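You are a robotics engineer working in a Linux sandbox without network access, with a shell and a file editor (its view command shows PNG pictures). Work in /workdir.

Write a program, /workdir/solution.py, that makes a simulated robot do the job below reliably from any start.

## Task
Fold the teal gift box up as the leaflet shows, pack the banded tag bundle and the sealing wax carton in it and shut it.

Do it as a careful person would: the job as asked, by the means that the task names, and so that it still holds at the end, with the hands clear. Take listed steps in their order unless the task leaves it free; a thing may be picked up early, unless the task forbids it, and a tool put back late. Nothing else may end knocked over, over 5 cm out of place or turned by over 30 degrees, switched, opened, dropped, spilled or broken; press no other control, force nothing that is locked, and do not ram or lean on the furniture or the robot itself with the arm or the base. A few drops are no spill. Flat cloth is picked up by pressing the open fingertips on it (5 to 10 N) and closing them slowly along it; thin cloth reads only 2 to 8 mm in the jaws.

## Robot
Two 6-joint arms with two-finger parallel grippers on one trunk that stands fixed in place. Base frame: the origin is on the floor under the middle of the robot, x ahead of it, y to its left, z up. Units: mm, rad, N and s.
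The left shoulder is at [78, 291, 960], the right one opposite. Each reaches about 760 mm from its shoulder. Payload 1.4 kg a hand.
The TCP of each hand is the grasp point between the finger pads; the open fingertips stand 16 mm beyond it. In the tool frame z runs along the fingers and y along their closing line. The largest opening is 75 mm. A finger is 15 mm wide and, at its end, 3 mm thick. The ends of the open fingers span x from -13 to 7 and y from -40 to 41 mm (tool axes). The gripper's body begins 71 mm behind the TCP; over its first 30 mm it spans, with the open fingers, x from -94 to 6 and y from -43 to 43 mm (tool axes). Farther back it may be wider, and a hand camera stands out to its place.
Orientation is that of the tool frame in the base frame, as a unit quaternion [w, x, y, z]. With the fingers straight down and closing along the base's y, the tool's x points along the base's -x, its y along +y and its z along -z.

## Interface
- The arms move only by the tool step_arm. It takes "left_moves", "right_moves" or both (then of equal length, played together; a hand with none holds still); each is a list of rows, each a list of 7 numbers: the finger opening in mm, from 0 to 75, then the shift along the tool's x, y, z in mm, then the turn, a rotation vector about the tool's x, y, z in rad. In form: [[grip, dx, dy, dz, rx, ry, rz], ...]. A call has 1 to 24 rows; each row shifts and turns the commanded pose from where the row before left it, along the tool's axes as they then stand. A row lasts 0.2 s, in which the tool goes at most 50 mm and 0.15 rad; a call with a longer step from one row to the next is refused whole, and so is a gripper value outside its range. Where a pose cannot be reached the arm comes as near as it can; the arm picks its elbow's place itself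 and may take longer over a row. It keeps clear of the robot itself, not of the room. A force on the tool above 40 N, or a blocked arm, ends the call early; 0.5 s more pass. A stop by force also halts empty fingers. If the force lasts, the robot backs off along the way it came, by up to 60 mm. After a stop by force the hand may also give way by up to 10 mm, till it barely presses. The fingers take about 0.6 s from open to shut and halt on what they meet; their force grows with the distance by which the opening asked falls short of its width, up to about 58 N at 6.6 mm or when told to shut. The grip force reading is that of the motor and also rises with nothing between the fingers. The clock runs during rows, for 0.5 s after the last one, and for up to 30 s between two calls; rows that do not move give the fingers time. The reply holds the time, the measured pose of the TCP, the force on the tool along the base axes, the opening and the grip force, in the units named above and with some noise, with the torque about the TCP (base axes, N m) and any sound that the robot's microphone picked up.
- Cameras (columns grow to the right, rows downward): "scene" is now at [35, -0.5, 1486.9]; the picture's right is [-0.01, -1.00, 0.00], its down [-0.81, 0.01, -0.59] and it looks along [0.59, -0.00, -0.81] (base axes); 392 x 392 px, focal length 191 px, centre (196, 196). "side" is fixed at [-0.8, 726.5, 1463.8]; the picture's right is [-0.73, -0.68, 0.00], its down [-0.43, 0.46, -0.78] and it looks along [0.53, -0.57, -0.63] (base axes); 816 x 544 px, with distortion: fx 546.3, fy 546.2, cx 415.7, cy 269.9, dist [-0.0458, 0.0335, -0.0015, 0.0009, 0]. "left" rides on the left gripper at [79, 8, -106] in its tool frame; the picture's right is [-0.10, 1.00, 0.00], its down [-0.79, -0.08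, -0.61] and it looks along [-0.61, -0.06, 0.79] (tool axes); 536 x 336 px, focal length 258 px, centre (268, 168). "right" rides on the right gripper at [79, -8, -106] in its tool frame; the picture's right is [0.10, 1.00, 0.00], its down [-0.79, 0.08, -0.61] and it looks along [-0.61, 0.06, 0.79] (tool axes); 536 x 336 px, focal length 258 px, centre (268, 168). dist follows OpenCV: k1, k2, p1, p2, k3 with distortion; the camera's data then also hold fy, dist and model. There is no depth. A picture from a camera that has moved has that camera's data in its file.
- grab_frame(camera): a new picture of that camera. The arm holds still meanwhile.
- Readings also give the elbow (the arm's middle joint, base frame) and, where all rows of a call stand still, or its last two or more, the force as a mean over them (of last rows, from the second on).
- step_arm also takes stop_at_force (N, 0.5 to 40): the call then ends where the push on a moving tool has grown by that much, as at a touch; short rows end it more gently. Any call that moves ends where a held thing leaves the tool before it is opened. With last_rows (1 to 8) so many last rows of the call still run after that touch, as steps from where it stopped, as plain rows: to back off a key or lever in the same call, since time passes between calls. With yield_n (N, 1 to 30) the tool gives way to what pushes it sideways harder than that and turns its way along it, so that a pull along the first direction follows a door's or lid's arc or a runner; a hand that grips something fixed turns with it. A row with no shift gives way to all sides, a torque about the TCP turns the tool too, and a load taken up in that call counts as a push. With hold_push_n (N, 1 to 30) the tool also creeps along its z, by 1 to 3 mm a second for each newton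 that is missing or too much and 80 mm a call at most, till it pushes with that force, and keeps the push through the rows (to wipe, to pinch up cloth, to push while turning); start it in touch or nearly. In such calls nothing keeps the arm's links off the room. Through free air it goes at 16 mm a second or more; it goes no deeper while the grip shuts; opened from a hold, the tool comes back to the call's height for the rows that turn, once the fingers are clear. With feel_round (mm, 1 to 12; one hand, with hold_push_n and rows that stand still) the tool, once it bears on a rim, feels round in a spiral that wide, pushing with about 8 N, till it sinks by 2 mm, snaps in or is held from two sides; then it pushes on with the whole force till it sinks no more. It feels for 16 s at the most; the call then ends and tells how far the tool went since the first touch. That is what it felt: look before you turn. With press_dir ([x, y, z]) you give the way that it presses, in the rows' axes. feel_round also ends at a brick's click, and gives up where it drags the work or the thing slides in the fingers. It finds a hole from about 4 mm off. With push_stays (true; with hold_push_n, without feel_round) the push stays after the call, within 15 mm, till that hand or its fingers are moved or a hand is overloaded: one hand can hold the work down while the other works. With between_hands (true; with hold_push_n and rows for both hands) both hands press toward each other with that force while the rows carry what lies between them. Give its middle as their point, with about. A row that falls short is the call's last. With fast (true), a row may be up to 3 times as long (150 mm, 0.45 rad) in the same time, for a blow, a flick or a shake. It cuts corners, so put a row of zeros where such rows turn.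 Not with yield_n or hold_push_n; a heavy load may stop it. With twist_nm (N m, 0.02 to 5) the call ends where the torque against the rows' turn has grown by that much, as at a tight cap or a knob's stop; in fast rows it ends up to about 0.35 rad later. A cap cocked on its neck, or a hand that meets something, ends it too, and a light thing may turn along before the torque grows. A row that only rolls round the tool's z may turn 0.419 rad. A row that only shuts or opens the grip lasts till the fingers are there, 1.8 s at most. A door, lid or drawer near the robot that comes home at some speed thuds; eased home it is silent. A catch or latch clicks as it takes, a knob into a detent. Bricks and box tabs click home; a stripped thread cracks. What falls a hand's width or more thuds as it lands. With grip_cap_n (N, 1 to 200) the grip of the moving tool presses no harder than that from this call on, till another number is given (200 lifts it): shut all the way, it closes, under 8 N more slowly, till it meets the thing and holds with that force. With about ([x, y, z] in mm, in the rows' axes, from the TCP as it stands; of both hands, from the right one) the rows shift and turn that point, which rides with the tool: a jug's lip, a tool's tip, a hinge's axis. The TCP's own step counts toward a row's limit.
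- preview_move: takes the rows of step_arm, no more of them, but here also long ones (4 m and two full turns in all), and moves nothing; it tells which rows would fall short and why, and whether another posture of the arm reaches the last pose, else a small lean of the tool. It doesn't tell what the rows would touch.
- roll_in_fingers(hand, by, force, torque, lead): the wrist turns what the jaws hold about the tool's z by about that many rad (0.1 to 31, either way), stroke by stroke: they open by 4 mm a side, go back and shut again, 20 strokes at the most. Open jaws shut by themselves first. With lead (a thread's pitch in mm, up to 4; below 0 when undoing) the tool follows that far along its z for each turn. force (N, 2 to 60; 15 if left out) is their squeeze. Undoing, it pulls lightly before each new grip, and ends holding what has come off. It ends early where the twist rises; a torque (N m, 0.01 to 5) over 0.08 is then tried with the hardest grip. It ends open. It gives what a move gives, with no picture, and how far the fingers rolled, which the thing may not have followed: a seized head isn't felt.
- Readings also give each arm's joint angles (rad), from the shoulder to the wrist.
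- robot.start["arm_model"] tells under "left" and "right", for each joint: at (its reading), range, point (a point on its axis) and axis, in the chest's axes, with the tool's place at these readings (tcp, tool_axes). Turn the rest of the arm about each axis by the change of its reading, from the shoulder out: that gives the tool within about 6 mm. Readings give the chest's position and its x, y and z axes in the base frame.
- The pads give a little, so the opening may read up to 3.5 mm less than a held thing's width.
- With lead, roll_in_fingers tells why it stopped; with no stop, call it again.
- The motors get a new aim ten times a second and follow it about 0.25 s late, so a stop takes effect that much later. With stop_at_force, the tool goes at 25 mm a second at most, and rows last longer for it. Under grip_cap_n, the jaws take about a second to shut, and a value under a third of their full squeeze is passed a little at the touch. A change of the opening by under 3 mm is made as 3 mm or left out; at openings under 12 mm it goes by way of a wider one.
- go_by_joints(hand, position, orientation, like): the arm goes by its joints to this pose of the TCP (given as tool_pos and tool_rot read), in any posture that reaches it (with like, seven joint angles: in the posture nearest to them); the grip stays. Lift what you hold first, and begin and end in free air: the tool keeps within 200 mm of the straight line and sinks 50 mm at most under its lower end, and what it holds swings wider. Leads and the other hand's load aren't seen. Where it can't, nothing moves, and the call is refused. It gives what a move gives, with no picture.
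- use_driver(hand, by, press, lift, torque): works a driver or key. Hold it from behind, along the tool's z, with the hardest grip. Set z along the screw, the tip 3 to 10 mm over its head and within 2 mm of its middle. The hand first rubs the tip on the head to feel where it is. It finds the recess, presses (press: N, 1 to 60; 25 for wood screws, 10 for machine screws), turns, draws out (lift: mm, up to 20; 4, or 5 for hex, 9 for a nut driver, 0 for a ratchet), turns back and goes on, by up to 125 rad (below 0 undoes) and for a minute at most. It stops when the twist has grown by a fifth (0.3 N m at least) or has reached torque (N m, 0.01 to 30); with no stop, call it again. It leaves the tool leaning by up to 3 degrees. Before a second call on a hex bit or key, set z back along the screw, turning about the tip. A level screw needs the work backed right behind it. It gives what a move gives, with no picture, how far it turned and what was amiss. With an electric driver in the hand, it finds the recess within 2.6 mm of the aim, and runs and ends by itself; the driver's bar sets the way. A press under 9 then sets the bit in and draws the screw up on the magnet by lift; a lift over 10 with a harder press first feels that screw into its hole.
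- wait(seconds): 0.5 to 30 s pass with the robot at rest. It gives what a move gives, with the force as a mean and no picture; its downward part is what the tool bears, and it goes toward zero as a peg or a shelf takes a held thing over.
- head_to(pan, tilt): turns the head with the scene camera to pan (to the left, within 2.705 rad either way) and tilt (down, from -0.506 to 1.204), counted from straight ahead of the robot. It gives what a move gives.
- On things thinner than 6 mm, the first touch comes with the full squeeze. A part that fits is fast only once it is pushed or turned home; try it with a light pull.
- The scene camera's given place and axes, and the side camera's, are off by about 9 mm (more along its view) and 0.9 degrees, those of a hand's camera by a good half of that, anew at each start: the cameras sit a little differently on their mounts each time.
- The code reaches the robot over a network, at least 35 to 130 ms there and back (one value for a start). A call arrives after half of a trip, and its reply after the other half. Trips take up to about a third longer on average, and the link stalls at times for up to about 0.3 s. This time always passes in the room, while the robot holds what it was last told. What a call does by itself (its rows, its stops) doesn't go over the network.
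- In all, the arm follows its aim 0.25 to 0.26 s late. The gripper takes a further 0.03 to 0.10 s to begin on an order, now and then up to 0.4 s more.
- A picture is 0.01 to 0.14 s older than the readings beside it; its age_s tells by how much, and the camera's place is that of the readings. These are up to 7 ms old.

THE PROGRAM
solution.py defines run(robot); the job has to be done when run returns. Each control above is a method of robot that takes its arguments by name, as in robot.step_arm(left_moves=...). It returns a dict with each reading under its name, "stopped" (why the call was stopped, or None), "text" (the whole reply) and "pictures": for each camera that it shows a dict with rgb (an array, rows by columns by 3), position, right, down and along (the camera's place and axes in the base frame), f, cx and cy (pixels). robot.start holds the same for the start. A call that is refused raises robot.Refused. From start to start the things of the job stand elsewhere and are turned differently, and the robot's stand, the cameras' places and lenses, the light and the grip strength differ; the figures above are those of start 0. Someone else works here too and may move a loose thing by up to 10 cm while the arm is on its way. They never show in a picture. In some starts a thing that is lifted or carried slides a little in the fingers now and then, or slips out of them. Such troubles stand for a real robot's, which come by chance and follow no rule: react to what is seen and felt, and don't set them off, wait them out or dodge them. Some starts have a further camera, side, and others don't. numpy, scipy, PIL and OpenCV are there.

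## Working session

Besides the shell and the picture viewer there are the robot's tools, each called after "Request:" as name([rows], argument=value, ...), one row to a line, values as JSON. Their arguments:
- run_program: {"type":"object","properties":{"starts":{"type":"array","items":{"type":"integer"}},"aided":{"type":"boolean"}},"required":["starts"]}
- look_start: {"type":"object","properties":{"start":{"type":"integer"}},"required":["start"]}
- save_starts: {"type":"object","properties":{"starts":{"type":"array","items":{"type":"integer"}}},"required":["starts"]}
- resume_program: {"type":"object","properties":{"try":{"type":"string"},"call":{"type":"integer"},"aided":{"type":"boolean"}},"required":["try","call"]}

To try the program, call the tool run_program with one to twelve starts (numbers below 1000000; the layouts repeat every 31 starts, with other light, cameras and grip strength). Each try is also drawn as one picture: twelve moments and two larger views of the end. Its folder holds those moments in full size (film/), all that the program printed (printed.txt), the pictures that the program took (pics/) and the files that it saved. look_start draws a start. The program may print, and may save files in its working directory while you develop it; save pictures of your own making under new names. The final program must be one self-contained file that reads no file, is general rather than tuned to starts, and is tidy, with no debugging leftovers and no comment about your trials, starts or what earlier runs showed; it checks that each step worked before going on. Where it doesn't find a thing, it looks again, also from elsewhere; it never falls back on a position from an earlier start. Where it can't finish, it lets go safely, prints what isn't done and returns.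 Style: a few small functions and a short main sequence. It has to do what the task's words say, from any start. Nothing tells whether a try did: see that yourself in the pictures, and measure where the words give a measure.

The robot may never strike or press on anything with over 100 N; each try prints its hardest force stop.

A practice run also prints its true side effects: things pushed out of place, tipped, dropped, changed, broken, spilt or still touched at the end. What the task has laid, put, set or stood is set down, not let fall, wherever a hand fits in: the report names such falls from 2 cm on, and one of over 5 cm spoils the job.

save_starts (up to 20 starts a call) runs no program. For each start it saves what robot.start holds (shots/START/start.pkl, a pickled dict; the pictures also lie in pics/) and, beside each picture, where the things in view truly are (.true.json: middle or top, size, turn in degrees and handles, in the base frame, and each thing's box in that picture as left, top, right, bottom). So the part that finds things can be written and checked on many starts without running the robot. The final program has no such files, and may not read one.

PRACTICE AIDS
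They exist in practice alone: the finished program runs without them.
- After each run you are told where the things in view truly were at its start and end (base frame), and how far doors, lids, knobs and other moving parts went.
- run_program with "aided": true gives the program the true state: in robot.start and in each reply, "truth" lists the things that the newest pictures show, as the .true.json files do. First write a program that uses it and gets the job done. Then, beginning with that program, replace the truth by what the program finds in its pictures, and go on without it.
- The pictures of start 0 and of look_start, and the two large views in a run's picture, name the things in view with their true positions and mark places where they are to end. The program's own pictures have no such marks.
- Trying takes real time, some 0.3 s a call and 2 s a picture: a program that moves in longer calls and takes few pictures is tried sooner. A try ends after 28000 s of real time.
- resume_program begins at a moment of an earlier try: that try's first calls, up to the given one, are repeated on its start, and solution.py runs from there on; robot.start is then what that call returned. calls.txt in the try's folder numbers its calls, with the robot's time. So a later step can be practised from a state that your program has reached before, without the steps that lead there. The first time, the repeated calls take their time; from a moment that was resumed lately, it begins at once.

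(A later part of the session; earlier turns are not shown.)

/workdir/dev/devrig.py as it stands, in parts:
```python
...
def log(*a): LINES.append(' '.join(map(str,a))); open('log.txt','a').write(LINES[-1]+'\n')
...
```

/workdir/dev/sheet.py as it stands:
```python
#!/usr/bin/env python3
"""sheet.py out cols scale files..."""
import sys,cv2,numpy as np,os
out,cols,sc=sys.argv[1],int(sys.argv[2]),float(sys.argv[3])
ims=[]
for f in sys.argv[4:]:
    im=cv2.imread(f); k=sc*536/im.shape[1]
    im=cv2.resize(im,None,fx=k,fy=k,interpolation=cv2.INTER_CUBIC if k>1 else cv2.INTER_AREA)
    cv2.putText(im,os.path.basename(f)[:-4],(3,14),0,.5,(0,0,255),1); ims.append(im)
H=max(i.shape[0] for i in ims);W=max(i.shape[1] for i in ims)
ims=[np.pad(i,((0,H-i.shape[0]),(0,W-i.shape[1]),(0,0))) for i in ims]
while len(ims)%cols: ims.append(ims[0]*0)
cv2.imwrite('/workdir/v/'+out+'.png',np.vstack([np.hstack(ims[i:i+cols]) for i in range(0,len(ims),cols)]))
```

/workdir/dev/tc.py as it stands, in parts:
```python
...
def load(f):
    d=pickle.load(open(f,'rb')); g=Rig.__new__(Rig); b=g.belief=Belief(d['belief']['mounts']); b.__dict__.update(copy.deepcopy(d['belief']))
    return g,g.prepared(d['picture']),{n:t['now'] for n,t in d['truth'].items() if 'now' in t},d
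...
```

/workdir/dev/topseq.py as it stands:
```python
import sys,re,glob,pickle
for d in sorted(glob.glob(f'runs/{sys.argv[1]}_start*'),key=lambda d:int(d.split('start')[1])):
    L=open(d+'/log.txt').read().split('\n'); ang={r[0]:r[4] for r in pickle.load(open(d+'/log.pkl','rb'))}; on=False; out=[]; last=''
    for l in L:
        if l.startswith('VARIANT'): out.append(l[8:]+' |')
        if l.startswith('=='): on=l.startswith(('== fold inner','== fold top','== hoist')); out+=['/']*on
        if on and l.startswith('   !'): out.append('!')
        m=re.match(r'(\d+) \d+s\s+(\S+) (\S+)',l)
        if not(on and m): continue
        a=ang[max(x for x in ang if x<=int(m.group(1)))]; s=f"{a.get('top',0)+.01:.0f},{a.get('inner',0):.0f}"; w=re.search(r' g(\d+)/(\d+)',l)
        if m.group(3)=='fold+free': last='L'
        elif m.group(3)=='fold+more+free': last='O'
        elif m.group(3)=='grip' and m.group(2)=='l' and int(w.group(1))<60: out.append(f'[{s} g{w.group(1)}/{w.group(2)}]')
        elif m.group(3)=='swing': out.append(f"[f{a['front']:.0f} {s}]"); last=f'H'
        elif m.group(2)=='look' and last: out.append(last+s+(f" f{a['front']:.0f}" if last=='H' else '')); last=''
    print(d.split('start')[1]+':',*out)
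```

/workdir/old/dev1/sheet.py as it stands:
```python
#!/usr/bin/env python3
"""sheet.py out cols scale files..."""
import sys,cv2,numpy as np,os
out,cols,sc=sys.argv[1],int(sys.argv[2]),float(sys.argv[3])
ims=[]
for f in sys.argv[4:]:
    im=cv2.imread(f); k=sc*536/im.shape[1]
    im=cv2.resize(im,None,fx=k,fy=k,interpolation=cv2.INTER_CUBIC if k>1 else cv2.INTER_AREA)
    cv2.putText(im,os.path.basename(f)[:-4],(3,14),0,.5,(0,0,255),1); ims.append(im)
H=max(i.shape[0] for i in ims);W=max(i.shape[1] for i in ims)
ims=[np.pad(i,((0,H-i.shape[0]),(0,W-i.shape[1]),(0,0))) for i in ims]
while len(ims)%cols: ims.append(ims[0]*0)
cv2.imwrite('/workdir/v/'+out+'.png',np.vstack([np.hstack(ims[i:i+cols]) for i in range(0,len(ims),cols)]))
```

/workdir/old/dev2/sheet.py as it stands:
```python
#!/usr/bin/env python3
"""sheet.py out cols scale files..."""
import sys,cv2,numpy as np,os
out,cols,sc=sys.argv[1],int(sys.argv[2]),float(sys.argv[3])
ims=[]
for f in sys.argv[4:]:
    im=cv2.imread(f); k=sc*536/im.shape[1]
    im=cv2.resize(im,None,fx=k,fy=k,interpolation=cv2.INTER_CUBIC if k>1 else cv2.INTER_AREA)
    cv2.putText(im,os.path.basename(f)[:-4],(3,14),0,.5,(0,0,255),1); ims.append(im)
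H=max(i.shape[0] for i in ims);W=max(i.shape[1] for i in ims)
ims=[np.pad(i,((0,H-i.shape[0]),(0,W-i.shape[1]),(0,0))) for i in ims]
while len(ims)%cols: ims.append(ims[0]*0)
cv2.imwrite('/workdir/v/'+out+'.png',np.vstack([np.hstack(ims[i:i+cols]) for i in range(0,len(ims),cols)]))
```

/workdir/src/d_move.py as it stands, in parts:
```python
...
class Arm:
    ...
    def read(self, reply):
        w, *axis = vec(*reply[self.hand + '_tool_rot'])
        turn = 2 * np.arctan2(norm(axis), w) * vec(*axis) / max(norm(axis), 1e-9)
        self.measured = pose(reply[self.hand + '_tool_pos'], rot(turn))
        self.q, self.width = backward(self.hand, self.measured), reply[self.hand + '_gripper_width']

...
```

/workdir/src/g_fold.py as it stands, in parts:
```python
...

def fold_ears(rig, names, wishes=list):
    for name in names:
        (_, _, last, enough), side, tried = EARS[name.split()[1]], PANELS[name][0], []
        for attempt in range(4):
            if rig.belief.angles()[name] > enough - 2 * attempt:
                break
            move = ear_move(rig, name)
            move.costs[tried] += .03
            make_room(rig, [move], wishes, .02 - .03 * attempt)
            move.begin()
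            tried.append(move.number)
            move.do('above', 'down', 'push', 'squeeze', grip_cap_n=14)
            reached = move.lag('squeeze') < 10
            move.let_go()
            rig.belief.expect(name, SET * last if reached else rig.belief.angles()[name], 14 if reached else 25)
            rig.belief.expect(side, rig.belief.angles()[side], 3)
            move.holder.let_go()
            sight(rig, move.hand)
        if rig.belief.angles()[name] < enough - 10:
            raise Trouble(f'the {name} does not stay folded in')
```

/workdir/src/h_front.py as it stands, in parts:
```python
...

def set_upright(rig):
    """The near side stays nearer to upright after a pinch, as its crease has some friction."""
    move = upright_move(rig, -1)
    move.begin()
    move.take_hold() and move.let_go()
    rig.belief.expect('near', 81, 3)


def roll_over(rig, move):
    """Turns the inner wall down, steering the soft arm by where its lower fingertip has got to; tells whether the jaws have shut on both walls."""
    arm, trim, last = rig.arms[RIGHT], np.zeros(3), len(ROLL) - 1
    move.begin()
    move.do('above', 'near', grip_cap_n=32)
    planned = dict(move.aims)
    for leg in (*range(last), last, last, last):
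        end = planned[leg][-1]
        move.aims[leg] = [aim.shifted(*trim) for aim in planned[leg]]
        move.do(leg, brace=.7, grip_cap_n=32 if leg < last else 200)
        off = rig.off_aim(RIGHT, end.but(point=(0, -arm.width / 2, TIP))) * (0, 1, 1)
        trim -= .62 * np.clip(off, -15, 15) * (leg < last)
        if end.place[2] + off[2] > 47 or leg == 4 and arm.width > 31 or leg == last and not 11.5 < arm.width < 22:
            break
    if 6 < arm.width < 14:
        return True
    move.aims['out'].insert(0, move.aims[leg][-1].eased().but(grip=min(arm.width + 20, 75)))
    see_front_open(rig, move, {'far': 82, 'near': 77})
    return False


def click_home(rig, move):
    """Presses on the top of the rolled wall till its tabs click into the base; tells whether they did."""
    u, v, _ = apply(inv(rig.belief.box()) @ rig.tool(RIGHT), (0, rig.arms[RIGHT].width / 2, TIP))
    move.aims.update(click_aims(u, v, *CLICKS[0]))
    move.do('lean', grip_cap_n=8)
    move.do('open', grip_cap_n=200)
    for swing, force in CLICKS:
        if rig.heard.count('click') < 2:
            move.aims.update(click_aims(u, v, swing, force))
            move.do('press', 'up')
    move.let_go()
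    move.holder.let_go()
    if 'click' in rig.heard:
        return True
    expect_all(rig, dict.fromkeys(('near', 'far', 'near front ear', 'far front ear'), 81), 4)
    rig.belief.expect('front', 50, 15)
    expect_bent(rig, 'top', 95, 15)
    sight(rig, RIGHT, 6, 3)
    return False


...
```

```bash
cd /workdir; sed -n '/== pack/,/MARK pack/p' runs/065_start14/log.txt | cut -c1-150 | grep -v "> pinch_move\|  l above+down e\|  l grip\|  l hold\|> put_move" | head -60; for s in 0 3 8 19 27 1 13 23 28 6; do echo "--$s"; sed -n '/MARK lift_lid/,$p' runs/065_start$s/log.txt | grep "tuck_move\|sweep_move\|fold+hold\|above+bend\| r down \|over+home\|look s\|look r\|^   !" | cut -c1-175 | sed 's/look \(.\) [0-9]*\/[0-9]* d\[[^]]*\]/look \1/; s/top:[0-9/]* //; s/inner:[0-9/]* //; s/^[0-9]* [0-9]*s *//' | head -$([ $s = 6 ] && echo 24 || echo 9); done
```

```text
== pack
454 924s SHIFT [599 157 33] -> [479 -43 15] 
458 929s look l 44/61 d[-2 0 0] E[-10 9 2]  | 
464 941s look l 54/73 d[-8 1 0] E[-4 5 1] W near:84/89 | box[491 -45 15] bundle[763 -165 764 93] carton[663 -165 764 86]
  > plan_transfer r fl1 sk-28 ti6 pi-40 s-0.07 c0.10 pair0.00
  > draw_nearer r le35 ro-90 s0.07 c0.02 pair0.07
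469 954s   r above+down+draw+free e[0 -3 -5] g0/41   carton[599 -175 763 82] board[713 -165 753 90]
  > plan_transfer r fl1 sk0 ti-6 pi10 s0.08 c0.03 pair0.00
474 962s locate carton r 0.46 [594 -164 82] true[599 -175 763 82] 
476 964s   r above+down e[0 -3 -0] g66/0   
477 967s   r grip e[-1 -1 -3] g41/13   
479 968s   r lift e[-3 -1 -9] g41/12   carton[595 -174 833 82]
482 976s look r 61/82 d[1 -4 1] E[-6 8 1]  | carton[455 -59 827 -75]
484 979s   r above+down e[2 -0 4] g41/12   carton[457 -51 762 -74]
486 981s look r 63/66 d[0 0 0] E[-6 8 1]  | 
487 981s locate carton r 0.35 [451 -46 108] true[458 -51 761 -74] 
  > plan_transfer r fl0 sk0 ti6 pi0 s-0.96 c0.02 pair0.00
  > draw_nearer r le20 ro90 s-0.96 c0.01 pair-0.96
   UNREACHABLE right -0.14 [0.28 1.45 0.21 0.81 1.64 -1.46]
491 993s   r above+down+draw+free e[-61 -6 -12] g0/38   
  > plan_transfer r fl0 sk0 ti6 pi0 s-0.96 c0.02 pair0.00
  > draw_nearer r le20 ro90 s-0.96 c0.01 pair-0.96
   UNREACHABLE right -0.14 [0.28 1.45 0.21 0.81 1.64 -1.46]
496 1006s   r above+down+draw+free e[-60 -4 -13] g0/42   
  > plan_transfer r fl0 sk0 ti6 pi0 s-0.96 c0.02 pair0.00
  > draw_nearer r le20 ro90 s-0.96 c0.01 pair-0.96
   UNREACHABLE right -0.14 [0.28 1.45 0.21 0.81 1.64 -1.46]
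501 1019s   r above+down+draw+free e[-64 -6 -17] g0/42   
  > plan_transfer r fl0 sk0 ti6 pi0 s-0.96 c0.02 pair0.00
  > draw_nearer r le20 ro90 s-0.96 c0.01 pair-0.96
   UNREACHABLE right -0.14 [0.28 1.45 0.21 0.81 1.64 -1.46]
506 1032s   r above+down+draw+free e[-65 -5 -19] g0/42   
  > plan_transfer r fl0 sk0 ti6 pi0 s-0.96 c0.02 pair0.00
  > draw_nearer r le20 ro90 s-0.96 c0.01 pair-0.96
   UNREACHABLE right -0.14 [0.28 1.45 0.21 0.81 1.64 -1.46]
511 1045s   r above+down+draw+free e[-61 -7 -14] g0/38   
  > plan_transfer r fl0 sk0 ti6 pi0 s-0.96 c0.02 pair0.00
  > draw_nearer r le20 ro90 s-0.96 c0.01 pair-0.96
   UNREACHABLE right -0.14 [0.28 1.45 0.21 0.81 1.64 -1.46]
516 1058s   r above+down+draw+free e[-65 -5 -14] g0/42   
  > plan_transfer r fl0 sk0 ti6 pi0 s-0.96 c0.02 pair0.00
  > draw_nearer r le20 ro90 s-0.96 c0.01 pair-0.96
   UNREACHABLE right -0.14 [0.28 1.45 0.21 0.81 1.64 -1.46]
521 1071s   r above+down+draw+free e[-62 -7 -17] g0/43   
  > plan_transfer r fl0 sk0 ti6 pi0 s-0.96 c0.02 pair0.00
  > draw_nearer r le20 ro90 s-0.96 c0.01 pair-0.96
   UNREACHABLE right -0.14 [0.28 1.45 0.21 0.81 1.64 -1.46]
526 1084s   r above+down+draw+free e[-62 -5 -16] g0/43   
526 1084s TROUBLE the banded tag bundle could not be put in 
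   UNREACHABLE right -0.12 [0.27 1.37 0.27 1.16 1.62 -1.45]
--0
  > sweep_move l pi15 fl1 s0.09 c0.03 pair0.10
l fold+hold e[-6 -5 12] g54/1  h[-1 -4 -2] lid=47 box[486 -25 -6] bundle[504 11 761 -6] carton[482 -54 761 -8]
  > tuck_move r fl0 pi0 s0.07 c0.05 pair0.07
look r   | 
look r   | 
r above+bend e[-1 5 1] g0/42  h[-1 0 -2] back=86 lid=78 flap=110
r down e[1 9 2] g0/42  h[-0 5 -2] lid=86 flap=102
r over+home e[-2 -6 -9] g0/42  h[1 6 -3] back=90 lid=92 flap=88
look s  W flap:90/85 | back=88 lid=94 flap=85
--3
  > sweep_move l pi0 fl1 s0.14 c0.00 pair0.13
l fold+hold e[0 -3 3] g54/0  h[-0 0 1] nbe=95 fbe=95 lid=60 top=88
  > tuck_move r fl0 pi0 s0.08 c0.05 pair0.08
look r E[2 8 1] W | 
r above+bend e[-1 1 1] g0/41  h[0 -1 -2] lid=63 flap=121
r down e[-0 8 6] g0/41  h[0 4 -4] back=86 lid=82 flap=107 box[347 -8 2]
r over+home e[-0 -6 -8] g0/42  h[1 5 -8] back=90 lid=92 flap=88
look s E[-2 7 0] W | back=88
--8
  > sweep_move l pi0 fl1 s0.14 c0.00 pair0.14
l fold+hold e[1 -2 -1] g54/1  h[0 1 4] lid=63 back=90
  > tuck_move r fl0 pi0 s0.08 c0.05 pair0.08
look r   | 
r above+bend e[-2 6 -1] g0/41  h[-0 0 -1] flap=119 lid=70 back=86 bundle[411 -49 761 7]
r down e[-1 9 3] g0/41  h[-1 4 -2] flap=106 lid=83 box[397 -20 7]
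r over+home e[-1 -8 -9] g0/41  h[-0 5 -5] flap=87 lid=93 back=89
look s   | 
--19
  > sweep_move l pi0 fl1 s0.14 c0.00 pair0.14
l fold+hold e[-0 -3 3] g54/0  h[-1 -0 2] lid=57 nbe=91
  > tuck_move r fl0 pi0 s0.08 c0.06 pair0.08
look r  W fbe:86/91 | 
r above+bend e[-4 2 1] g0/36  h[-1 -1 -1] flap=124 lid=61
r down e[-3 10 6] g0/37  h[-1 4 -6] flap=108 lid=82 back=86 nbe=89
r over+home e[-1 -8 -8] g0/36  h[1 7 -9] flap=88 lid=93 back=90
look s  W | back=88
--27
  > sweep_move l pi0 fl1 s0.13 c0.00 pair0.13
l fold+hold e[2 -3 1] g54/1  h[-1 1 2] lid=62
  > tuck_move r fl0 pi0 s0.07 c0.05 pair0.07
look r E[-7 -11 -2] W fbe:86/90 | 
r above+bend e[-2 4 -7] g0/36  h[-0 -2 -2] flap=118 lid=68 back=89
r down e[-4 9 -6] g0/36  h[1 3 -4] flap=104 lid=85 back=87
r over+home e[-3 -2 -10] g0/36  h[3 1 -6] flap=85 lid=95 box[464 -22 13] bundle[509 -22 761 -81] carton[433 -28 761 -77]
look s E[-9 -11 -2] W flap:90/85 | 
--1
  > sweep_move l pi15 fl1 s0.11 c0.03 pair0.11
l fold+hold e[-6 -2 -1] g54/0  h[-2 0 -1] lid=61 back=90 carton[405 17 761 176]
  > tuck_move r fl0 pi0 s0.08 c0.05 pair0.08
look r E[10 -6 -1]  | 
r above+bend e[3 -2 1] g0/42  h[2 -3 -5] lid=77 back=86 box[412 51 -4] bundle[409 86 761 177]
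r down e[9 48 20] g0/42  h[1 -14 -4] back=90 box[409 39 -3] bundle[406 74 761 178] carton[406 6 761 178]
r over+home e[2 -2 1] g0/43  h[3 -7 -4] lid=87 flap=24
look s E[10 -6 -0]  | lid=52 flap=46 back=51
look s E[10 -6 -0]  | 
--13
  > sweep_move l pi15 fl1 s0.11 c0.03 pair0.11
l fold+hold e[-7 -1 1] g54/1  h[-5 -2 -1] lid=59
  > tuck_move r fl0 pi0 s0.08 c0.06 pair0.08
look r E[2 7 1] W fbe:86/90 | lid=61
r above+bend e[7 40 9] g0/37  h[4 -15 -3] lid=67 box[381 26 -8] bundle[388 -9 761 -8] carton[390 59 761 -8]
r down e[10 47 18] g0/37  h[4 -14 -5] lid=80
r over+home e[3 -1 2] g0/38  h[5 -8 -4] lid=88 flap=22
look s E[1 7 0] W lid:41/52 | back=51 lid=52 fbe=87 flap=43
look s E[1 6 1] W lid:45/52 | 
--23
  > sweep_move l pi15 fl1 s0.09 c0.03 pair0.09
l fold+hold e[-11 -1 -2] g54/1  h[-3 -1 -2] lid=61
  > tuck_move r fl0 pi0 s0.06 c0.06 pair0.06
look r   | lid=63
r above+bend e[-4 46 1] g0/41  h[3 -19 -2] lid=66 box[510 -53 -3] bundle[542 -36 761 86] carton[470 -46 761 88]
r down e[-3 52 9] g0/42  h[3 -18 -8] flap=56 lid=83
r over+home e[-1 1 1] g0/42  h[5 -11 -4] flap=24 lid=87 box[510 -57 -3]
look s E[-7 -3 -3]  | flap=45 lid=53 back=51
look s E[-7 -3 -3]  | 
--28
  > sweep_move l pi0 fl1 s0.14 c0.00 pair0.13
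l fold+hold e[0 3 -1] g54/0  h[-3 4 1] nbe=90 lid=64
  > tuck_move r fl0 pi0 s0.08 c0.06 pair0.08
look r E[-1 12 3] W fbe:85/90 | 
r above+bend e[2 42 12] g0/38  h[-0 -3 -2] lid=69
r down e[4 47 18] g0/38  h[-1 -7 -5] lid=82 box[368 -45 -5] bundle[374 -77 761 -5] carton[375 -2 761 -5]
r over+home e[-1 4 3] g0/38  h[0 -0 -3] flap=22 lid=88
look s E[-0 12 0] W | nbe=88 back=51 fbe=87 flap=41 lid=53
look s E[-0 12 0] W | 
--6
  > sweep_move l pi15 fl1 s0.11 c0.03 pair0.11
l fold+hold e[-7 -2 -0] g55/1  h[-3 -2 -3] lid=61
  > tuck_move r fl0 pi0 s0.07 c0.05 pair0.07
look r E[-9 3 1]  | 
r above+bend e[2 -2 2] g0/41  h[0 -1 -5] back=86 lid=76 flap=79
r down e[8 52 23] g0/42  h[-4 -13 -7] back=90 lid=81 flap=65 box[406 54 -4] bundle[401 91 761 176] carton[408 20 761 176]
r over+home e[0 -1 3] g0/42  h[-3 -8 -6] lid=87 flap=28
look s E[-7 2 1]  | back=51 fbe=88 lid=52 flap=48 box[410 53 -5] bundle[405 91 761 175]
look s E[-7 2 1] W flap:53/48 | 
  > sweep_move l pi0 fl1 s0.14 c0.00 pair0.14
l fold+hold e[0 1 -2] g54/1  h[3 2 0] back=89 lid=67 flap=51
  > tuck_move r fl0 pi0 s0.07 c0.05 pair0.07
look r E[-10 4 1] W fw:43/94 | 
r above+bend e[4 2 6] g0/42  h[-0 -2 -3] lid=79 flap=80
r down e[5 10 30] g0/42  h[-0 2 2] 
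r over+home e[3 -1 2] g0/41  h[-0 2 -1] back=90 fbe=90 lid=87 flap=22
look s E[-7 3 0]  | back=51 fbe=88 lid=53 flap=43
look s E[-7 3 1]  | 
  > sweep_move l pi0 fl1 s0.14 c0.00 pair0.14
l fold+hold e[0 2 -2] g55/0  h[2 2 1] back=88 lid=68 flap=46 carton[411 16 761 175]
  > tuck_move r fl0 pi0 s0.07 c0.05 pair0.07
look r E[-9 4 1] W fbe:80/89 fw:100/94 | 
r above+bend e[7 45 15] g0/42  h[-3 -13 -1] fw=94 box[407 40 -5] bundle[402 79 761 174] carton[408 6 761 175] board[375 -169 753 147]
r down e[11 50 21] g0/42  h[-2 -15 -2] back=90 fbe=90 lid=79
```

```bash
cd /workdir; f=""; for s in 13 23 28 1 6 8; do f="$f $(ls runs/065_start$s/d*_l_hold.jpg | tail -$([ $s = 8 ] && echo 1 || ([ $s = 6 ] && echo 5 || echo 2)) | head -1) $(ls runs/065_start$s/d*_r_bend.jpg | head -1)"; done; echo $f; python3 dev/sheet.py tuck 4 0.9 $f; for s in 13 23 28 1 6 8 0 3 19 27 11; do python3 - <<EOF
import pickle,re
L=pickle.load(open('/workdir/runs/065_start$s/log.pkl','rb')); D={e[0]:e for e in L}
txt=open('/workdir/runs/065_start$s/log.txt').read()
for m in re.finditer(r'(\d+) \d+s +r above\+bend (e\[[^]]*\])',txt):
    n=int(m[1]); k=max(i for i in D if i<n-1 and D[i][1]=='grab_frame'); 
    import glob
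    lk=max(int(f[-7:-4]) for f in glob.glob('/workdir/runs/065_start$s/look*.pkl') if int(f[-7:-4])<n)
    a=D[lk][4]; b=D[n][4]
    print($s,n,m[2],'before',{k:a[k] for k in('back','lid','flap')},'after',{k:b[k] for k in('back','lid','flap')})
EOF
done
```

```text
runs/065_start13/d434_l_hold.jpg runs/065_start13/d440_r_bend.jpg runs/065_start23/d634_l_hold.jpg runs/065_start23/d596_r_bend.jpg runs/065_start28/d641_l_hold.jpg runs/065_start28/d611_r_bend.jpg runs/065_start1/d441_l_hold.jpg runs/065_start1/d447_r_bend.jpg runs/065_start6/d473_l_hold.jpg runs/065_start6/d479_r_bend.jpg runs/065_start8/d437_l_hold.jpg runs/065_start8/d443_r_bend.jpg
13 440 e[7 40 9] before {'back': 90.5, 'lid': 61.1, 'flap': 63.1} after {'back': 90.5, 'lid': 66.7, 'flap': 63.0}
13 470 e[1 6 2] before {'back': 85.7, 'lid': 73.3, 'flap': 44.9} after {'back': 86.0, 'lid': 78.4, 'flap': 110.1}
23 596 e[-4 46 1] before {'back': 90.5, 'lid': 62.8, 'flap': 66.3} after {'back': 90.5, 'lid': 66.0, 'flap': 66.1}
23 642 e[-2 18 5] before {'back': 85.4, 'lid': 73.6, 'flap': 55.2} after {'back': 85.0, 'lid': 72.0, 'flap': 119.8}
28 611 e[2 42 12] before {'back': 90.5, 'lid': 65.0, 'flap': 56.5} after {'back': 90.5, 'lid': 68.6, 'flap': 56.5}
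28 649 e[-2 14 7] before {'back': 85.5, 'lid': 73.4, 'flap': 41.1} after {'back': 85.5, 'lid': 74.5, 'flap': 115.7}
1 447 e[3 -2 1] before {'back': 90.5, 'lid': 61.2, 'flap': 64.2} after {'back': 85.8, 'lid': 76.6, 'flap': 64.2}
1 477 e[2 9 4] before {'back': 84.7, 'lid': 70.2, 'flap': 56.4} after {'back': 85.2, 'lid': 72.6, 'flap': 117.7}
6 479 e[2 -2 2] before {'back': 90.5, 'lid': 62.1, 'flap': 64.5} after {'back': 85.7, 'lid': 76.1, 'flap': 78.8}
6 509 e[4 2 6] before {'back': 86.4, 'lid': 72.2, 'flap': 51.2} after {'back': 86.1, 'lid': 79.1, 'flap': 80.3}
6 539 e[7 45 15] before {'back': 86.1, 'lid': 71.9, 'flap': 45.8} after {'back': 86.6, 'lid': 71.6, 'flap': 45.8}
6 579 e[3 1 4] before {'back': 85.8, 'lid': 71.1, 'flap': 51.3} after {'back': 86.1, 'lid': 78.6, 'flap': 84.1}
6 609 e[3 2 4] before {'back': 86.4, 'lid': 72.6, 'flap': 38.4} after {'back': 86.2, 'lid': 79.7, 'flap': 76.1}
8 443 e[-2 6 -1] before {'back': 90.5, 'lid': 63.2, 'flap': 62.5} after {'back': 86.1, 'lid': 70.1, 'flap': 118.9}
0 589 e[-1 5 1] before {'back': 90.5, 'lid': 67.4, 'flap': 54.5} after {'back': 86.0, 'lid': 77.5, 'flap': 110.3}
3 498 e[-1 1 1] before {'back': 90.6, 'lid': 60.0, 'flap': 63.1} after {'back': 90.2, 'lid': 63.0, 'flap': 121.3}
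19 462 e[-4 2 1] before {'back': 90.5, 'lid': 57.7, 'flap': 60.4} after {'back': 89.6, 'lid': 61.4, 'flap': 124.1}
27 646 e[-2 4 -7] before {'back': 90.5, 'lid': 62.1, 'flap': 56.5} after {'back': 88.6, 'lid': 68.4, 'flap': 118.1}
11 619 e[-4 3 1] before {'back': 90.5, 'lid': 61.3, 'flap': 65.4} after {'back': 85.3, 'lid': 73.0, 'flap': 114.6}
```

View /workdir/v/tuck.png

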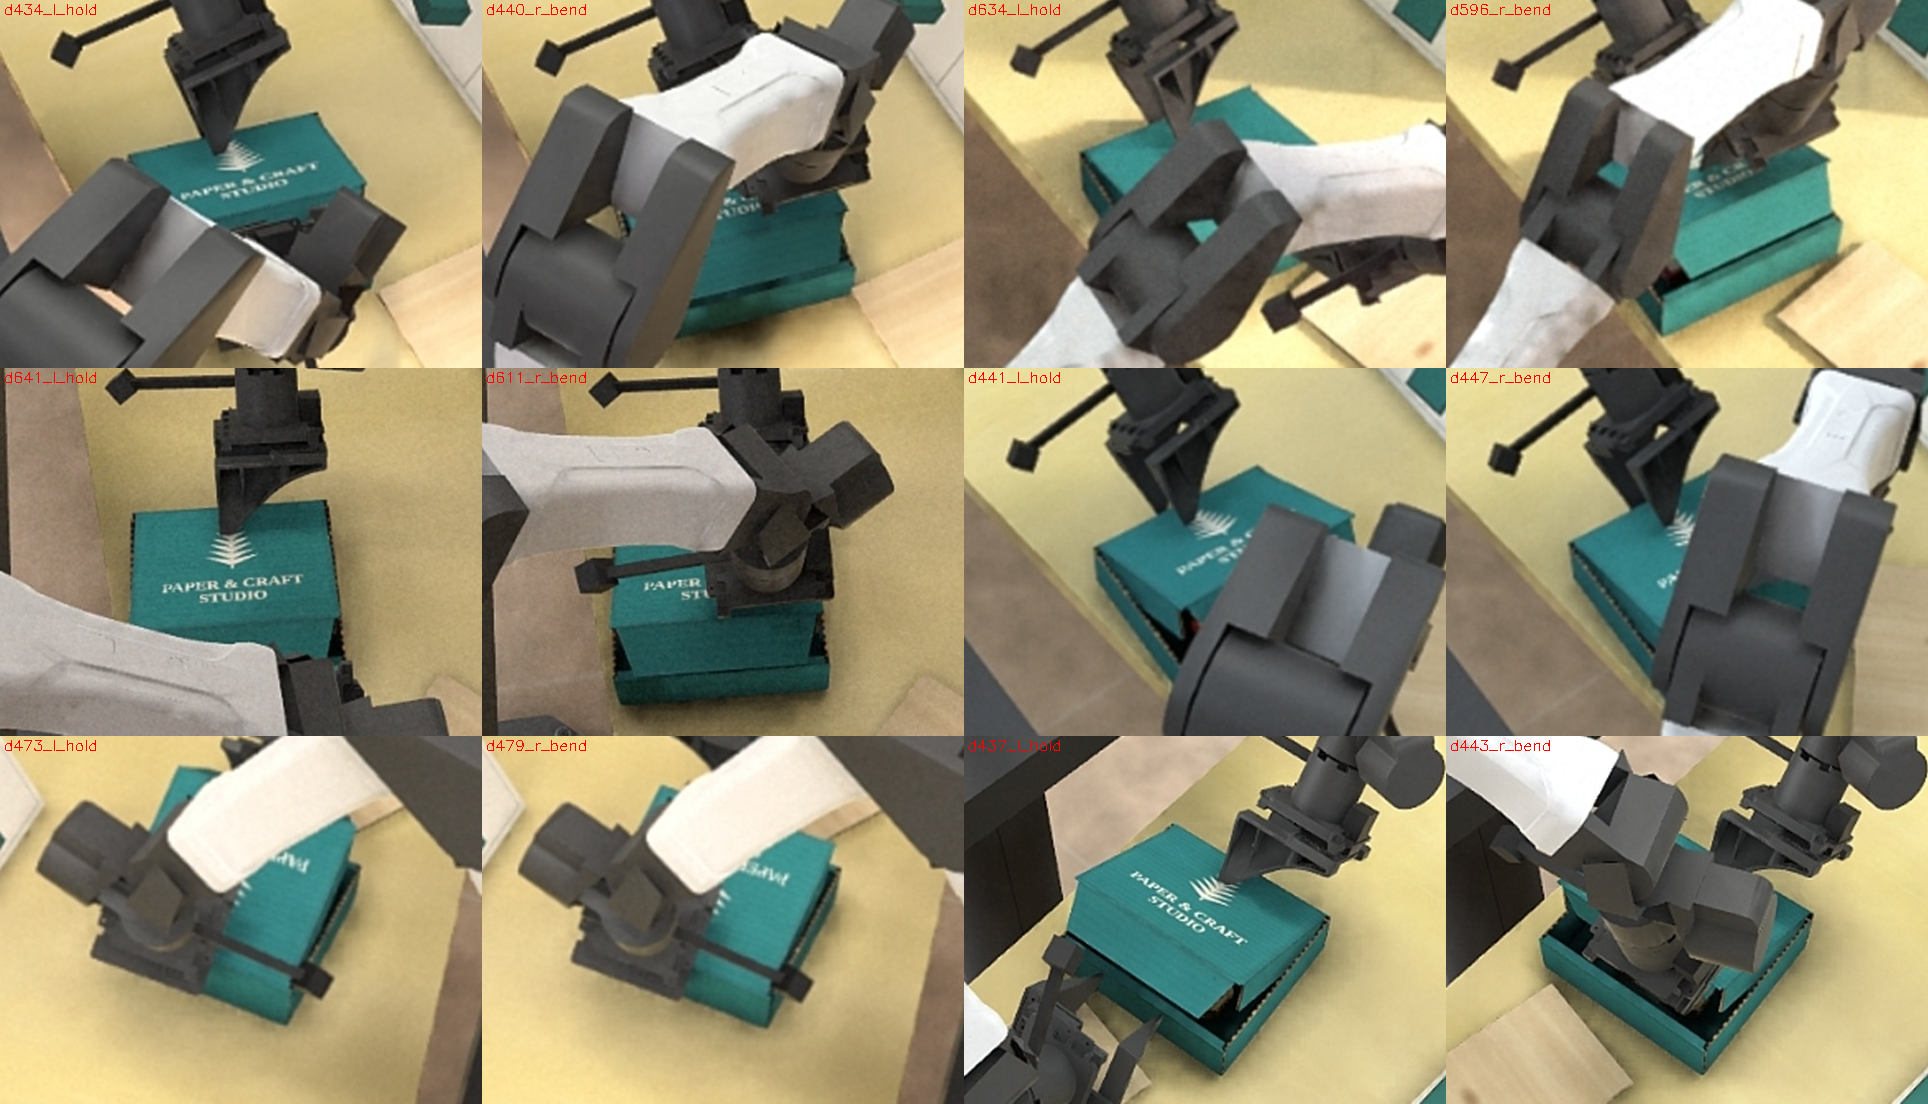

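```bash
cd /workdir; for s in 0 1 3 6 8 11 13 14 19 23 27 28; do echo "--$s"; grep -h "BAD\|out of reac\|stopped\|board\[\|SURPRISE" runs/065_start$s/log.txt | grep -v "was blocked" | sed 's/np.float64//g; s/\(\.[0-9]\)[0-9]*/\1/g; s/row [0-9]* (row [0-9]*: //; s/(1 is at the shoulder)//; s/look \(.\) \([0-9/]*\) BAD.*|/BAD \1 \2/' | sed 's/^\([0-9]*\) [0-9]*s .* board\[/\1 board[/' | cut -c1-90 | tr -s ' ' | tr '\n' ';' | cut -c1-900; echo; done; python3 dev/foldseq.py 065 | cut -c1-330
```

```text
--0
 SURPRISE {'front': (10.1), 'top': (52.4), 'inner': (49.4)}; SURPRISE {'front': (9.6), 'top': (32.8), 'inner': (40.9)}; !485 stopped: stopped in row 21 (left hand): the held thing left the tool; the commande;

--1
 SURPRISE {'back': (47.9), 'lid': (55.4), 'flap': (50.3)};

--3
 SURPRISE {'front': (17.9), 'top': (29.1), 'inner': (29.6)}; SURPRISE {'front': (26.8), 'top': (29.8), 'inner': (34.0)};

--6
 !106 stopped: stopped in row 12 (left hand): the force on the tool passed its limit at ; !115 stopped: stopped in row 6 (left hand): the force on the tool passed its limit at 4; SURPRISE {'front': (15.8), 'top': (47.1), 'inner': (45.3)};317 600s BAD r 0/101 ;370 717s BAD l 47/95 box[525 145 32];371 717s BAD l 46/94 ; SURPRISE {'back': (50.6), 'lid': (51.7), 'flap': (51.4), 'fw': (46.3)}; SURPRISE {'back': (51.3), 'lid': (51.2), 'flap': (46.4), 'fw': (31.0)}; SURPRISE {'fw': (98.1)};539 board[375 -169 753 147]; SURPRISE {'back': (48.8), 'lid': (54.8), 'flap': (46.3), 'fw': (36.7)}; SURPRISE {'fw': (94.4)}; SURPRISE {'back': (39.8), 'lid': (65.1), 'flap': (68.0)}; SURPRISE {'back': (51.0), 'lid': (50.5), 'flap': (46.0)}; SURPRISE {'back': (40.3), 'lid': (64.2), 'flap': (67.8)};

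--8
 SURPRISE {'front': (17.2), 'top': (29.9), 'inner': (32.8)};289 589s BAD r 1/108 ;

--11
 !102 stopped: stopped in row 14 (left hand): the force on the tool passed its limit at ; SURPRISE {'near': (96.1)}; SURPRISE {'near': (77.9)}; !317 stopped: stopped in row 9 (right hand): the held thing left the tool; the commande; !326 left hand out of reach: joint 4 at its end ; short by 18.0 mm and 0.; SURPRISE {'front': (84.2), 'top': (85.0), 'inner': (95.0)};332 669s BAD l 13/100 ; SURPRISE {'front': (14.5), 'top': (44.2), 'inner': (45.2)};393 772s BAD r 0/112 ; !483 stopped: stopped in row 9 (right hand): the held thing left the tool; the commande;530 board[445 -149 753 165];534 board[425 -179 753 167];551 1065s BAD r 41/93 box[459 145 2] bundle[496 124 842 -82] carton[424 147 761 -88]; !553 right hand out of reac: joint 6 at its end ; short by 19.0 mm and 0.; !555 right hand out of reac: joint 6 at its end ; short by 34.0 mm and 0.; !556 right hand out of reac: joint 6 at its end

--13
 !177 stopped: stopped in row 5 (left hand): the held thing left the tool; the commanded; SURPRISE {'front': (12.3), 'top': (35.1), 'inner': (30.6)}; SURPRISE {'fw': (53.1)};

--14
 !131 stopped: stopped in row 16 (left hand): the force on the tool passed its limit at ; SURPRISE {'far': (77.9)}; SURPRISE {'front': (15.5), 'top': (52.0), 'inner': (51.2)}; SURPRISE {'front': (7.3), 'top': (36.4), 'inner': (39.8)}; !309 stopped: stopped in row 6 (right hand): the held thing left the tool; the commande; !371 stopped: stopped in row 19 (left hand): the held thing left the tool; the commande;469 board[713 -165 753 90];

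--19
 SURPRISE {'front': (14.8), 'top': (31.3), 'inner': (34.0)}; SURPRISE {'fbe': (36.0)}; SURPRISE {'fbe': (86.2)};

--23
38 54s BAD l 24/193 box[478 273 4]; !109 stopped: stopped in row 15 (left hand): the force on the tool passed its limit at ; SURPRISE {'front': (39.4), 'top': (30.2), 'inner': (33.2)}; SURPRISE {'back': (52.9), 'lid': (47.4), 'flap': (64.7)}; SURPRISE {'back': (44.8), 'lid': (56.5), 'flap': (45.2)};

--27
37 50s BAD l 31/180 box[474 290 21]; SURPRISE {'near': (61.7)}; SURPRISE {'front': (42.7), 'top': (28.2), 'inner': (37.2)};365 717s BAD r 28/128 ffe=78 far=82 box[494 39 7]; SURPRISE {'nfe': (-3.9)}; SURPRISE {'front': (12.9), 'top': (48.3), 'inner': (49.6), 'far': (57.1)};385 769s BAD r 70/149 ;386 769s BAD r 66/140 ; SURPRISE {'front': (40.1), 'top': (50.9), 'inner': (52.8), 'far': (84.1)}; !409 stopped: stopped in row 19 (right hand): the force on the tool passed its limit at;417 837s BAD r 29/119 nfe=78 front=42 ffe=78 far=82 box[495 1 8]; SURPRISE {'nfe': (47.9)}; SURPRISE {'nfe': (0.0)};422 860s BAD l 53/110 ;423 860s BAD l 50/108 ;429 880s BAD l 61/128 ; SURPRISE {'front': (30.7), 'top': (54.9), 'inner': (56.8)};

--28
 SURPRISE {'front': (44.8), 'top': (16.6), 'inner': (38.7)}; !303 stopped: stopped in row 6 (right hand): the held thing left the tool; the commande;319 659s BAD r 42/112 nfe=81 near=82 front=51 top=39 inner=72 ffe=81 far=83 box[454 54 20];324 680s BAD l 34/129 ;325 680s BAD l 65/148 ;367 770s BAD r 38/121 nfe=82 near=84 front=51 top=43 inner=70 ffe=82 far=84 box[490 -9 21];372 790s BAD l 40/91 ; SURPRISE {'nbe': (48.0)};388 825s BAD r 34/116 ; SURPRISE {'front': (47.8), 'top': (54.9), 'inner': (57.6)}; SURPRISE {'nfe': (96.1)};416 889s BAD r 37/96 nfe=82 near=83 front=51 top=42 inner=70 ffe=82 far=83 box[492 15 22]; SURPRISE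 {'front': (43.4), 'top': (55.2), 'inner': (56.4)};421 910s BAD l 32/131 ; SURPRISE {'front': (55.3), 'top': (32.1), 'inner': (32.2), 'far': (77.5)};422 910s BAD l 46/106 ; SURPRISE {'front': (49.0), 'top': (52.4), 'inner': (54.3), 'far': (85.5)}; SURPRISE {'nbe': (8

0: /near > > L14(l15) L22(l15) L28(l15) L48(p-10l15) O76(p-10) > O81 /far L10 L24 > L36 > L62 O77 O81 /near > /flap L27 L49 O59 /far_wing L0 L0 L17 L32 L62 O93 v /near_wing > L3(l15) v L17(l15) L29(l15) L42(p-10l15) > ! O76(p10) O94(p20) /far_wing /flap /far_wing /near_wing /far_wing
1: /near L13(l15) L21(l15) L28(l15) > L28(l15) L36(l15) L53(l15) O75 O81(p-10) /far > L18 L35 L62 O77 O81 /near > /flap L29 L51 O64 /far_wing L12 L35 L63 O92 v /near_wing > L19(l15) L32(l15) L55(l15) > O93(p-10) /far_wing /flap /far_wing /near_wing /far_wing
3: /far L18 L34 L62 O77 O82 /near > L16 L32 L55(l8) O74 O80 /far > /flap L18 L48(p10) O65(p10) /far_wing L1(l8) v L22(l8) L34(l15) L56(l15) O93(p30) v /near_wing > L21(l8) L41(l8) O71 O92 v /far_wing /flap /far_wing /near_wing /far_wing
6: /far L18 L34 L53 > O76 O82 /near > L24 ! L33(l8) ! L33(l8) L46(l8) O71 O80 /far > /flap L32(p10) L40(p10) O56 /far_wing L22(l8) L48(p10) O81(p10) O96(p10) v /near_wing > L29 L52 O94 /far_wing /flap O64 /far_wing /near_wing /far_wing
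8: /far L14 L28 L40 O61 O77 O81 /near > L24 L35(l8) L58(l8) O77 O81 /far > /flap L32 L45 O63 /far_wing L28 L54 O92 v /near_wing > L11 L38 O63 O92 /far_wing /flap /far_wing /near_wing /far_wing
11: /near L13(l15) L21(l15) L27(l15) L34(l15) L49(l15) > O75(p10) > O81 /far L18 ! L35 L61 O78 O82 /near > /flap L31 L53 O66 /far_wing L27 L54 O95 v /near_wing > L30 L56(l8) O93 /far_wing /flap /far_wing /near_wing /far_wing
13: /far L19 L36 L61 O76 O81 /near > L19(l8) L33(l8) L57(l8) O77 O82 /far > /flap L12(p10) L38(p10) O63 /far_wing L16(l8) L34(l8) L61(p10) O93(p10) v /near_wing > L5(l8) L30(l8) L60(l8) O94 v /far_wing /flap /far_wing /near_wing /far_wing
14: /far L20 L36 > L61 O78 O82 /near > L14(l15) L22(l15) L28(l15) L33(l15) L44(l15) ! O60 O76 O81(p-10) /far > /flap L31 L46 O60 /far_wing L30 > L40 ! O69 > O93 /near_wing > L9(l15) v L24(l15) L34(l15) L39(l15) > O61 O91(p10) /far_wing
19: /near L20(l8) L34(l8) L54(l8) O76 O82 /far > L19 L35 L60 O78 O82 /near > /flap L28 L45 O61 /far_wing L6(l8) v L25(l8) > L51 O94 v /near_wing > L20(l8) L38(l8) L56(l8) O91 /far_wing /flap /far_wing /near_wing /far_wing
23: /near > L24(l8) L38(l15) > L53(l15) > ! O58(p30) v > O75(p-10) /far > L17 > L34 > L62 > O77 O82 /near > O82(p-10) > /flap L32 L52 O66 /far_wing L27 L55 O93 v /near_wing > L0(p-20l15) L9(p-20l15) v L22(p-10l15) L31(p-20l15) L44(p-20l15) > O81(p20) O96(p20) /far_wing /flap /far_wing /near_wing /far_wing
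27: /near > L13(l15) L21(l15) L26(l15) L31(p10l15) L49(p10l15) > O73 O80(p10) /far > L1 L11 L26 > L38 L65 O78 O82 /near > /flap L31 L53 O66 /far_wing L31 L50 O93 v /near_wing > L17(l15) L27(l15) L38(l15) L50(l15) > O83 O95(p10) /far_wing /flap /far_wing /near_wing /far_wing
28: /near > > L21 L37 L60 O76 O81 /far L22 L39 L63 O78 O82 /near > /flap L30 L45 O57 /far_wing L28 L50 ! O73 O93 v /near_wing L18 L44 O82 O96 /far_wing /flap /far_wing /near_wing /far_wing
```

```bash
cd /workdir; python3 dev/topseq.py 065 | sed 's/\[[^]]*\] //g' | cut -c1-200; for s in 0 1 3 6 8 11 13 14 19 23 27 28; do echo "$s: $(grep -h "SHIFT\|^== \|draw_nearer" runs/065_start$s/log.txt | sed 's/.*SHIFT .*-> \(\[[^]]*\]\).*/\1/; s/^== //; s/.*draw_nearer.*/DRAW/; s/fold_ears/E/; s/fold //; s/_front//; s/set_upright/u/; s/roll_over/roll/; s/click_home/c/; s/survey//' | tr '\n' ' ' | sed 's/flap far wing near wing far wing//g; s/lift_lid lower_lid/S/g' | cut -c1-520)"; done; cat src/e_find.py
```

```text
0: / L-0,18 L1,34 / L27,40 L31,40 L36,40 L38,40 / H35,38 f10
1: / L1,16 L2,36 / L37,39 L50,39 / H38,27 f20
3: / L1,14 L2,31 / L20,38 L43,38 / H33,29 f16
6: / L1,15 L2,35 / L38,37 L42,38 / H40,34 f10 / H32,27 f21
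8: / L1,17 L2,36 / L41,38 L46,38 / H35,28 f17
11: / L1,17 L1,35 / L36,39 L46,39 / H35,28 f20
13: / L1,14 L3,27 L3,32 / ! L4,42 L21,50 L23,50 L31,50 / H27,44 f11 / H25,38 f19
14: / L1,16 L1,35 / L34,38 L44,38 / H41,36 f6
19: / L-0,16 L1,31 / L12,50 L16,52 L27,52 L35,52 / H26,38 f16
23: / L2,13 L5,32 / L23,40 L36,40 L46,40 / H35,31 f16
27: / L1,15 L1,32 / L1,57 L1,68 L1,73 L1,74 / H-0,66 f18
28: / L1,16 L1,33 / L1,66 L1,69 L1,72 / H0,60 f17 / H-1,56 f22
0:  inner near [521 314 -12] [521 314 -12] [455 268 -23] far [439 275 -7] [451 282 -9] near [467 86 -10] E [467 87 -27] [433 168 9] [458 174 -28] top [451 174 -9] E lock hoist [505 61 -10] raise [472 104 8] u roll c flap far wing near wing [480 87 -5] [600 89 31] far wing pack [488 -29 -25]  E [488 -27 -7] shut S 
1:  inner near [446 282 -19] far [396 162 8] near [446 166 -10] E top E lock hoist raise [417 172 7] u roll c flap far wing near wing [501 162 11] [411 165 -7] far wing pack [416 47 -6]  E shut S S 
3:  inner far near [409 290 24] far [437 124 -12] E [371 205 24] [370 125 -13] top E lock hoist [352 93 20] raise raise [385 186 23] u roll c flap far wing near wing [357 163 -13] far wing pack [352 -38 5]  E [349 2 5] shut S 
6:  inner far [409 267 -9] near [406 259 -24] far [413 171 -5] E top E lock hoist [349 250 -24] hoist raise [345 170 12] [380 173 30] u roll c flap far wing near wing [513 143 32] far wing pack [401 68 -5]  E shut S S S lift_lid [341 78 -5] lower_lid S 
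8:  inner [404 327 24] far near [413 195 24] far [417 159 -12] E [412 122 6] top E lock hoist [440 85 6] raise [410 168 24] u roll c flap far wing near wing [510 56 27] far wing pack [394 -25 8]  E shut S 
11:  inner near [475 239 -0] [454 276 18] far near [430 231 -20] E [400 226 16] [395 227 -4] top [413 228 -4] E lock hoist raise u roll c [444 158 30] u roll u roll c flap far wing near wing [593 173 47] far wing pack [469 131 10] DRAW DRAW DRAW  E [434 117 4] shut S 
13:  inner far near [425 137 26] far [429 177 -11] E top E lock hoist hoist raise [405 170 27] u roll c flap far wing near wing [406 163 -7] far wing pack [381 45 -7]  E shut S S 
14:  inner [432 273 6] [432 273 6] far [436 278 -8] near [491 283 -26] far [442 159 -8] E top E lock hoist [499 84 -26] raise raise [443 154 11] u roll c flap far wing [451 138 11] [478 80 16] near wing [509 81 -1] [596 162 34] far wing pack [479 -43 15] DRAW DRAW DRAW DRAW DRAW DRAW DRAW DRAW DRAW 
19:  inner [452 324 39] near far [399 183 6] near [400 65 3] E top E lock hoist raise [396 172 19] u roll c flap far wing [447 35 21] near wing [536 35 22] far wing pack [410 -44 4]  E shut S 
23:  inner [500 296 20] [500 296 20] near [467 299 1] [462 215 2] [521 203 3] [510 291 -27] far [487 376 -27] [484 336 -28] [499 350 -30] [466 355 6] near [497 353 -31] [497 233 -13] E [498 115 -31] [468 117 6] [500 117 -12] top E lock hoist raise [492 119 7] u roll c flap far wing near wing [515 154 -6] [629 116 31] far wing pack [508 -43 -4]  E shut S S 
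27:  inner [489 319 33] [489 319 33] near [517 314 17] [493 278 19] far [428 154 2] [437 159 2] near [450 84 1] E [446 85 -16] [441 125 2] top E lock hoist raise [468 92 1] u roll c [488 96 5] u roll c [483 111 7] u roll c flap far wing near wing [553 91 14] [585 177 32] far wing pack [452 -25 12] DRAW  E shut S 
28:  inner near [405 287 -25] [405 287 -25] far near [393 86 7] E [395 132 7] [394 51 -12] top E lock hoist [423 51 5] hoist raise [396 131 22] u roll c u roll c [431 130 24] u roll c u roll c  pack [373 -25 -1]  E shut S S 


# ---------------------------------------------------------------- finding things

def seen_at(rig, picture, image, points, outside=np.nan):
    """The values of an image at the pixels that show these points of the base frame."""
    pixels = project(picture, apply(inv(rig.belief.camera(picture)), points))
    return map_coordinates(image, [pixels[..., 1], pixels[..., 0]], order=1, cval=outside)


def best_place(rig, picture, image, inner, outers, *ranges):
    """The (x, y, yaw) at which an image is higher at the inner points than at any group of outer ones, with that contrast."""
    shifts, best = raised(list(product(*ranges[:2])), TABLE), (-np.inf, None)
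    for yaw in ranges[2]:
        inside, *outside = (seen_at(rig, picture, image, shifts[:, None] + apply(flat_pose(0, 0, yaw, 0), points), 0).mean(1)
                            for points in (inner, *outers))
        scores = inside - (np.mean(outside, 0) + np.max(outside, 0)) / 2
        if scores.max() > best[0]:
            best = (scores.max(), vec(*shifts[scores.argmax(), :2], yaw))
    return best


def around(middle, reach, steps):
    return [m + np.arange(-(r // step), r // step + 1) * step for m, r, step in zip(middle, reach, steps)]


def find_box(rig, picture, middle, reach):
    """Searches a scene picture for the box, folded as it is believed to be."""
    frames = panel_frames(rig.belief.angles())
    inner = np.vstack([apply(frames[name], raised(.85 * rim[::8, :2] + .15 * rim[:, :2].mean(0))) for name, rim in RIMS.items()])
    T = inv(rig.belief.camera(picture)) @ flat_pose(*middle)
    ring = raised([(u, v) for u in range(-190, 191, 18) for v in range(-240, 391, 18)])
    met = [np.isfinite(first_hit({name: T @ F for name, F in frames.items()}, apply(T, ring + (*step, 0))).min(0))
           for step in ((0, 0), (28, 0), (-28, 0), (0, 28), (0, -28))]
    teal = np.where(np.isnan(picture['teal']), .4, picture['teal'] > .14)
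    contrast, place = best_place(rig, picture, teal, inner, [ring[~met[0] & np.any(met[1:], 0)]], *around(middle, reach, (14, 14, 6)))
    if contrast > .35:
        rig.belief.assume(Belief.PLACE, place, (14, 14, 4))
    return contrast > .35 and rig.look('scene', picture)


def search(rig, middle, reach):
    """Takes both arms out of the way and finds the box with the scene camera; gives the picture."""
    rig.park(*HANDS)
    for pan, tilt in ((None, None), (.3, 1.), (-.1, .85)):
        if pan is not None:
            rig.take(rig.robot.head_to(pan=pan, tilt=tilt))
        picture = rig.picture('scene')
        if find_box(rig, picture, middle, reach):
            return picture
    raise Trouble('the box cannot be found')


def sight(rig, hand, shift=3, turn=1.5):
    """Looks at the box, which may have moved a little. Tells whether that hand saw it; if not, it was found from afar."""
    for more in (1, 5):
        rig.belief.unsettle(shift * more, turn * more)
        if rig.look(hand):
            return True
    search(rig, rig.belief.place.copy(), (112, 112, 36))
    return False


class Table:
    """Where the table's near edge runs and where its top is free, from a scene picture of the flat blank."""
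    CELL, CORNER, SHAPE = 5, vec(100, -600), (160, 280)

    def __init__(self, rig, picture):
        cells = raised(self.CORNER + self.CELL * np.indices(self.SHAPE).reshape(2, -1).T, TABLE)
        r, g, b, teal = (seen_at(rig, picture, image, cells).reshape(self.SHAPE)
                         for image in (*cv2.split(picture['rgb'].astype(np.float32)), picture['teal']))
        blank = np.zeros(self.SHAPE, np.uint8)
        for _, _, _, outline in PANELS.values():
            cv2.fillConvexPoly(blank, np.round(self.index(apply(rig.belief.box(), raised(outline)))[:, ::-1]).astype(np.int32), 1)
        away, yellow = distance_transform_edt(blank == 0) * self.CELL, (2 * g - r - b) / (r + g + 20)
        usual = np.nanpercentile(yellow[(away > 15) & (away < 60) & (teal < 0)], 70)
        self.bare = (teal < .05) & ((yellow > .55 * usual) | (np.minimum(r, g) > 246))
        self.edge = self.near_edge(binary_opening(self.bare, np.ones((4, 4))), away > 15)
        taken = ~self.bare & (away > 15) & np.isfinite(teal) & (self.inside(cells).reshape(self.SHAPE) > 12)
        self.free = distance_transform_edt(~binary_opening(taken, np.ones((3, 3)))) * self.CELL

    def index(self, points):
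        return (points[..., :2] - self.CORNER) / self.CELL

    def near_edge(self, bare, uncovered):
        """The line x = a + b y on which most columns of the map begin to be table."""
        first, columns = bare.argmax(0), np.arange(self.SHAPE[1])
        ok = bare.any(0) & uncovered[np.maximum(first - 1, 0), columns]
        x, y = (self.CORNER + self.CELL * np.c_[first, columns][ok]).T
        lines = product(np.arange(120, 500, 3), np.linspace(-.25, .25, 51))
        return max(lines, key=lambda line: (abs(x - line[0] - line[1] * y) < 6).sum())

    def inside(self, points):
        """How far points lie beyond the near edge."""
        return points[..., 0] - self.edge[0] - self.edge[1] * points[..., 1] - 8

    def room(self, points):
        """How far points lie from other things."""
        return map_coordinates(self.free, np.moveaxis(self.index(points), -1, 0), order=1, mode='nearest')
```

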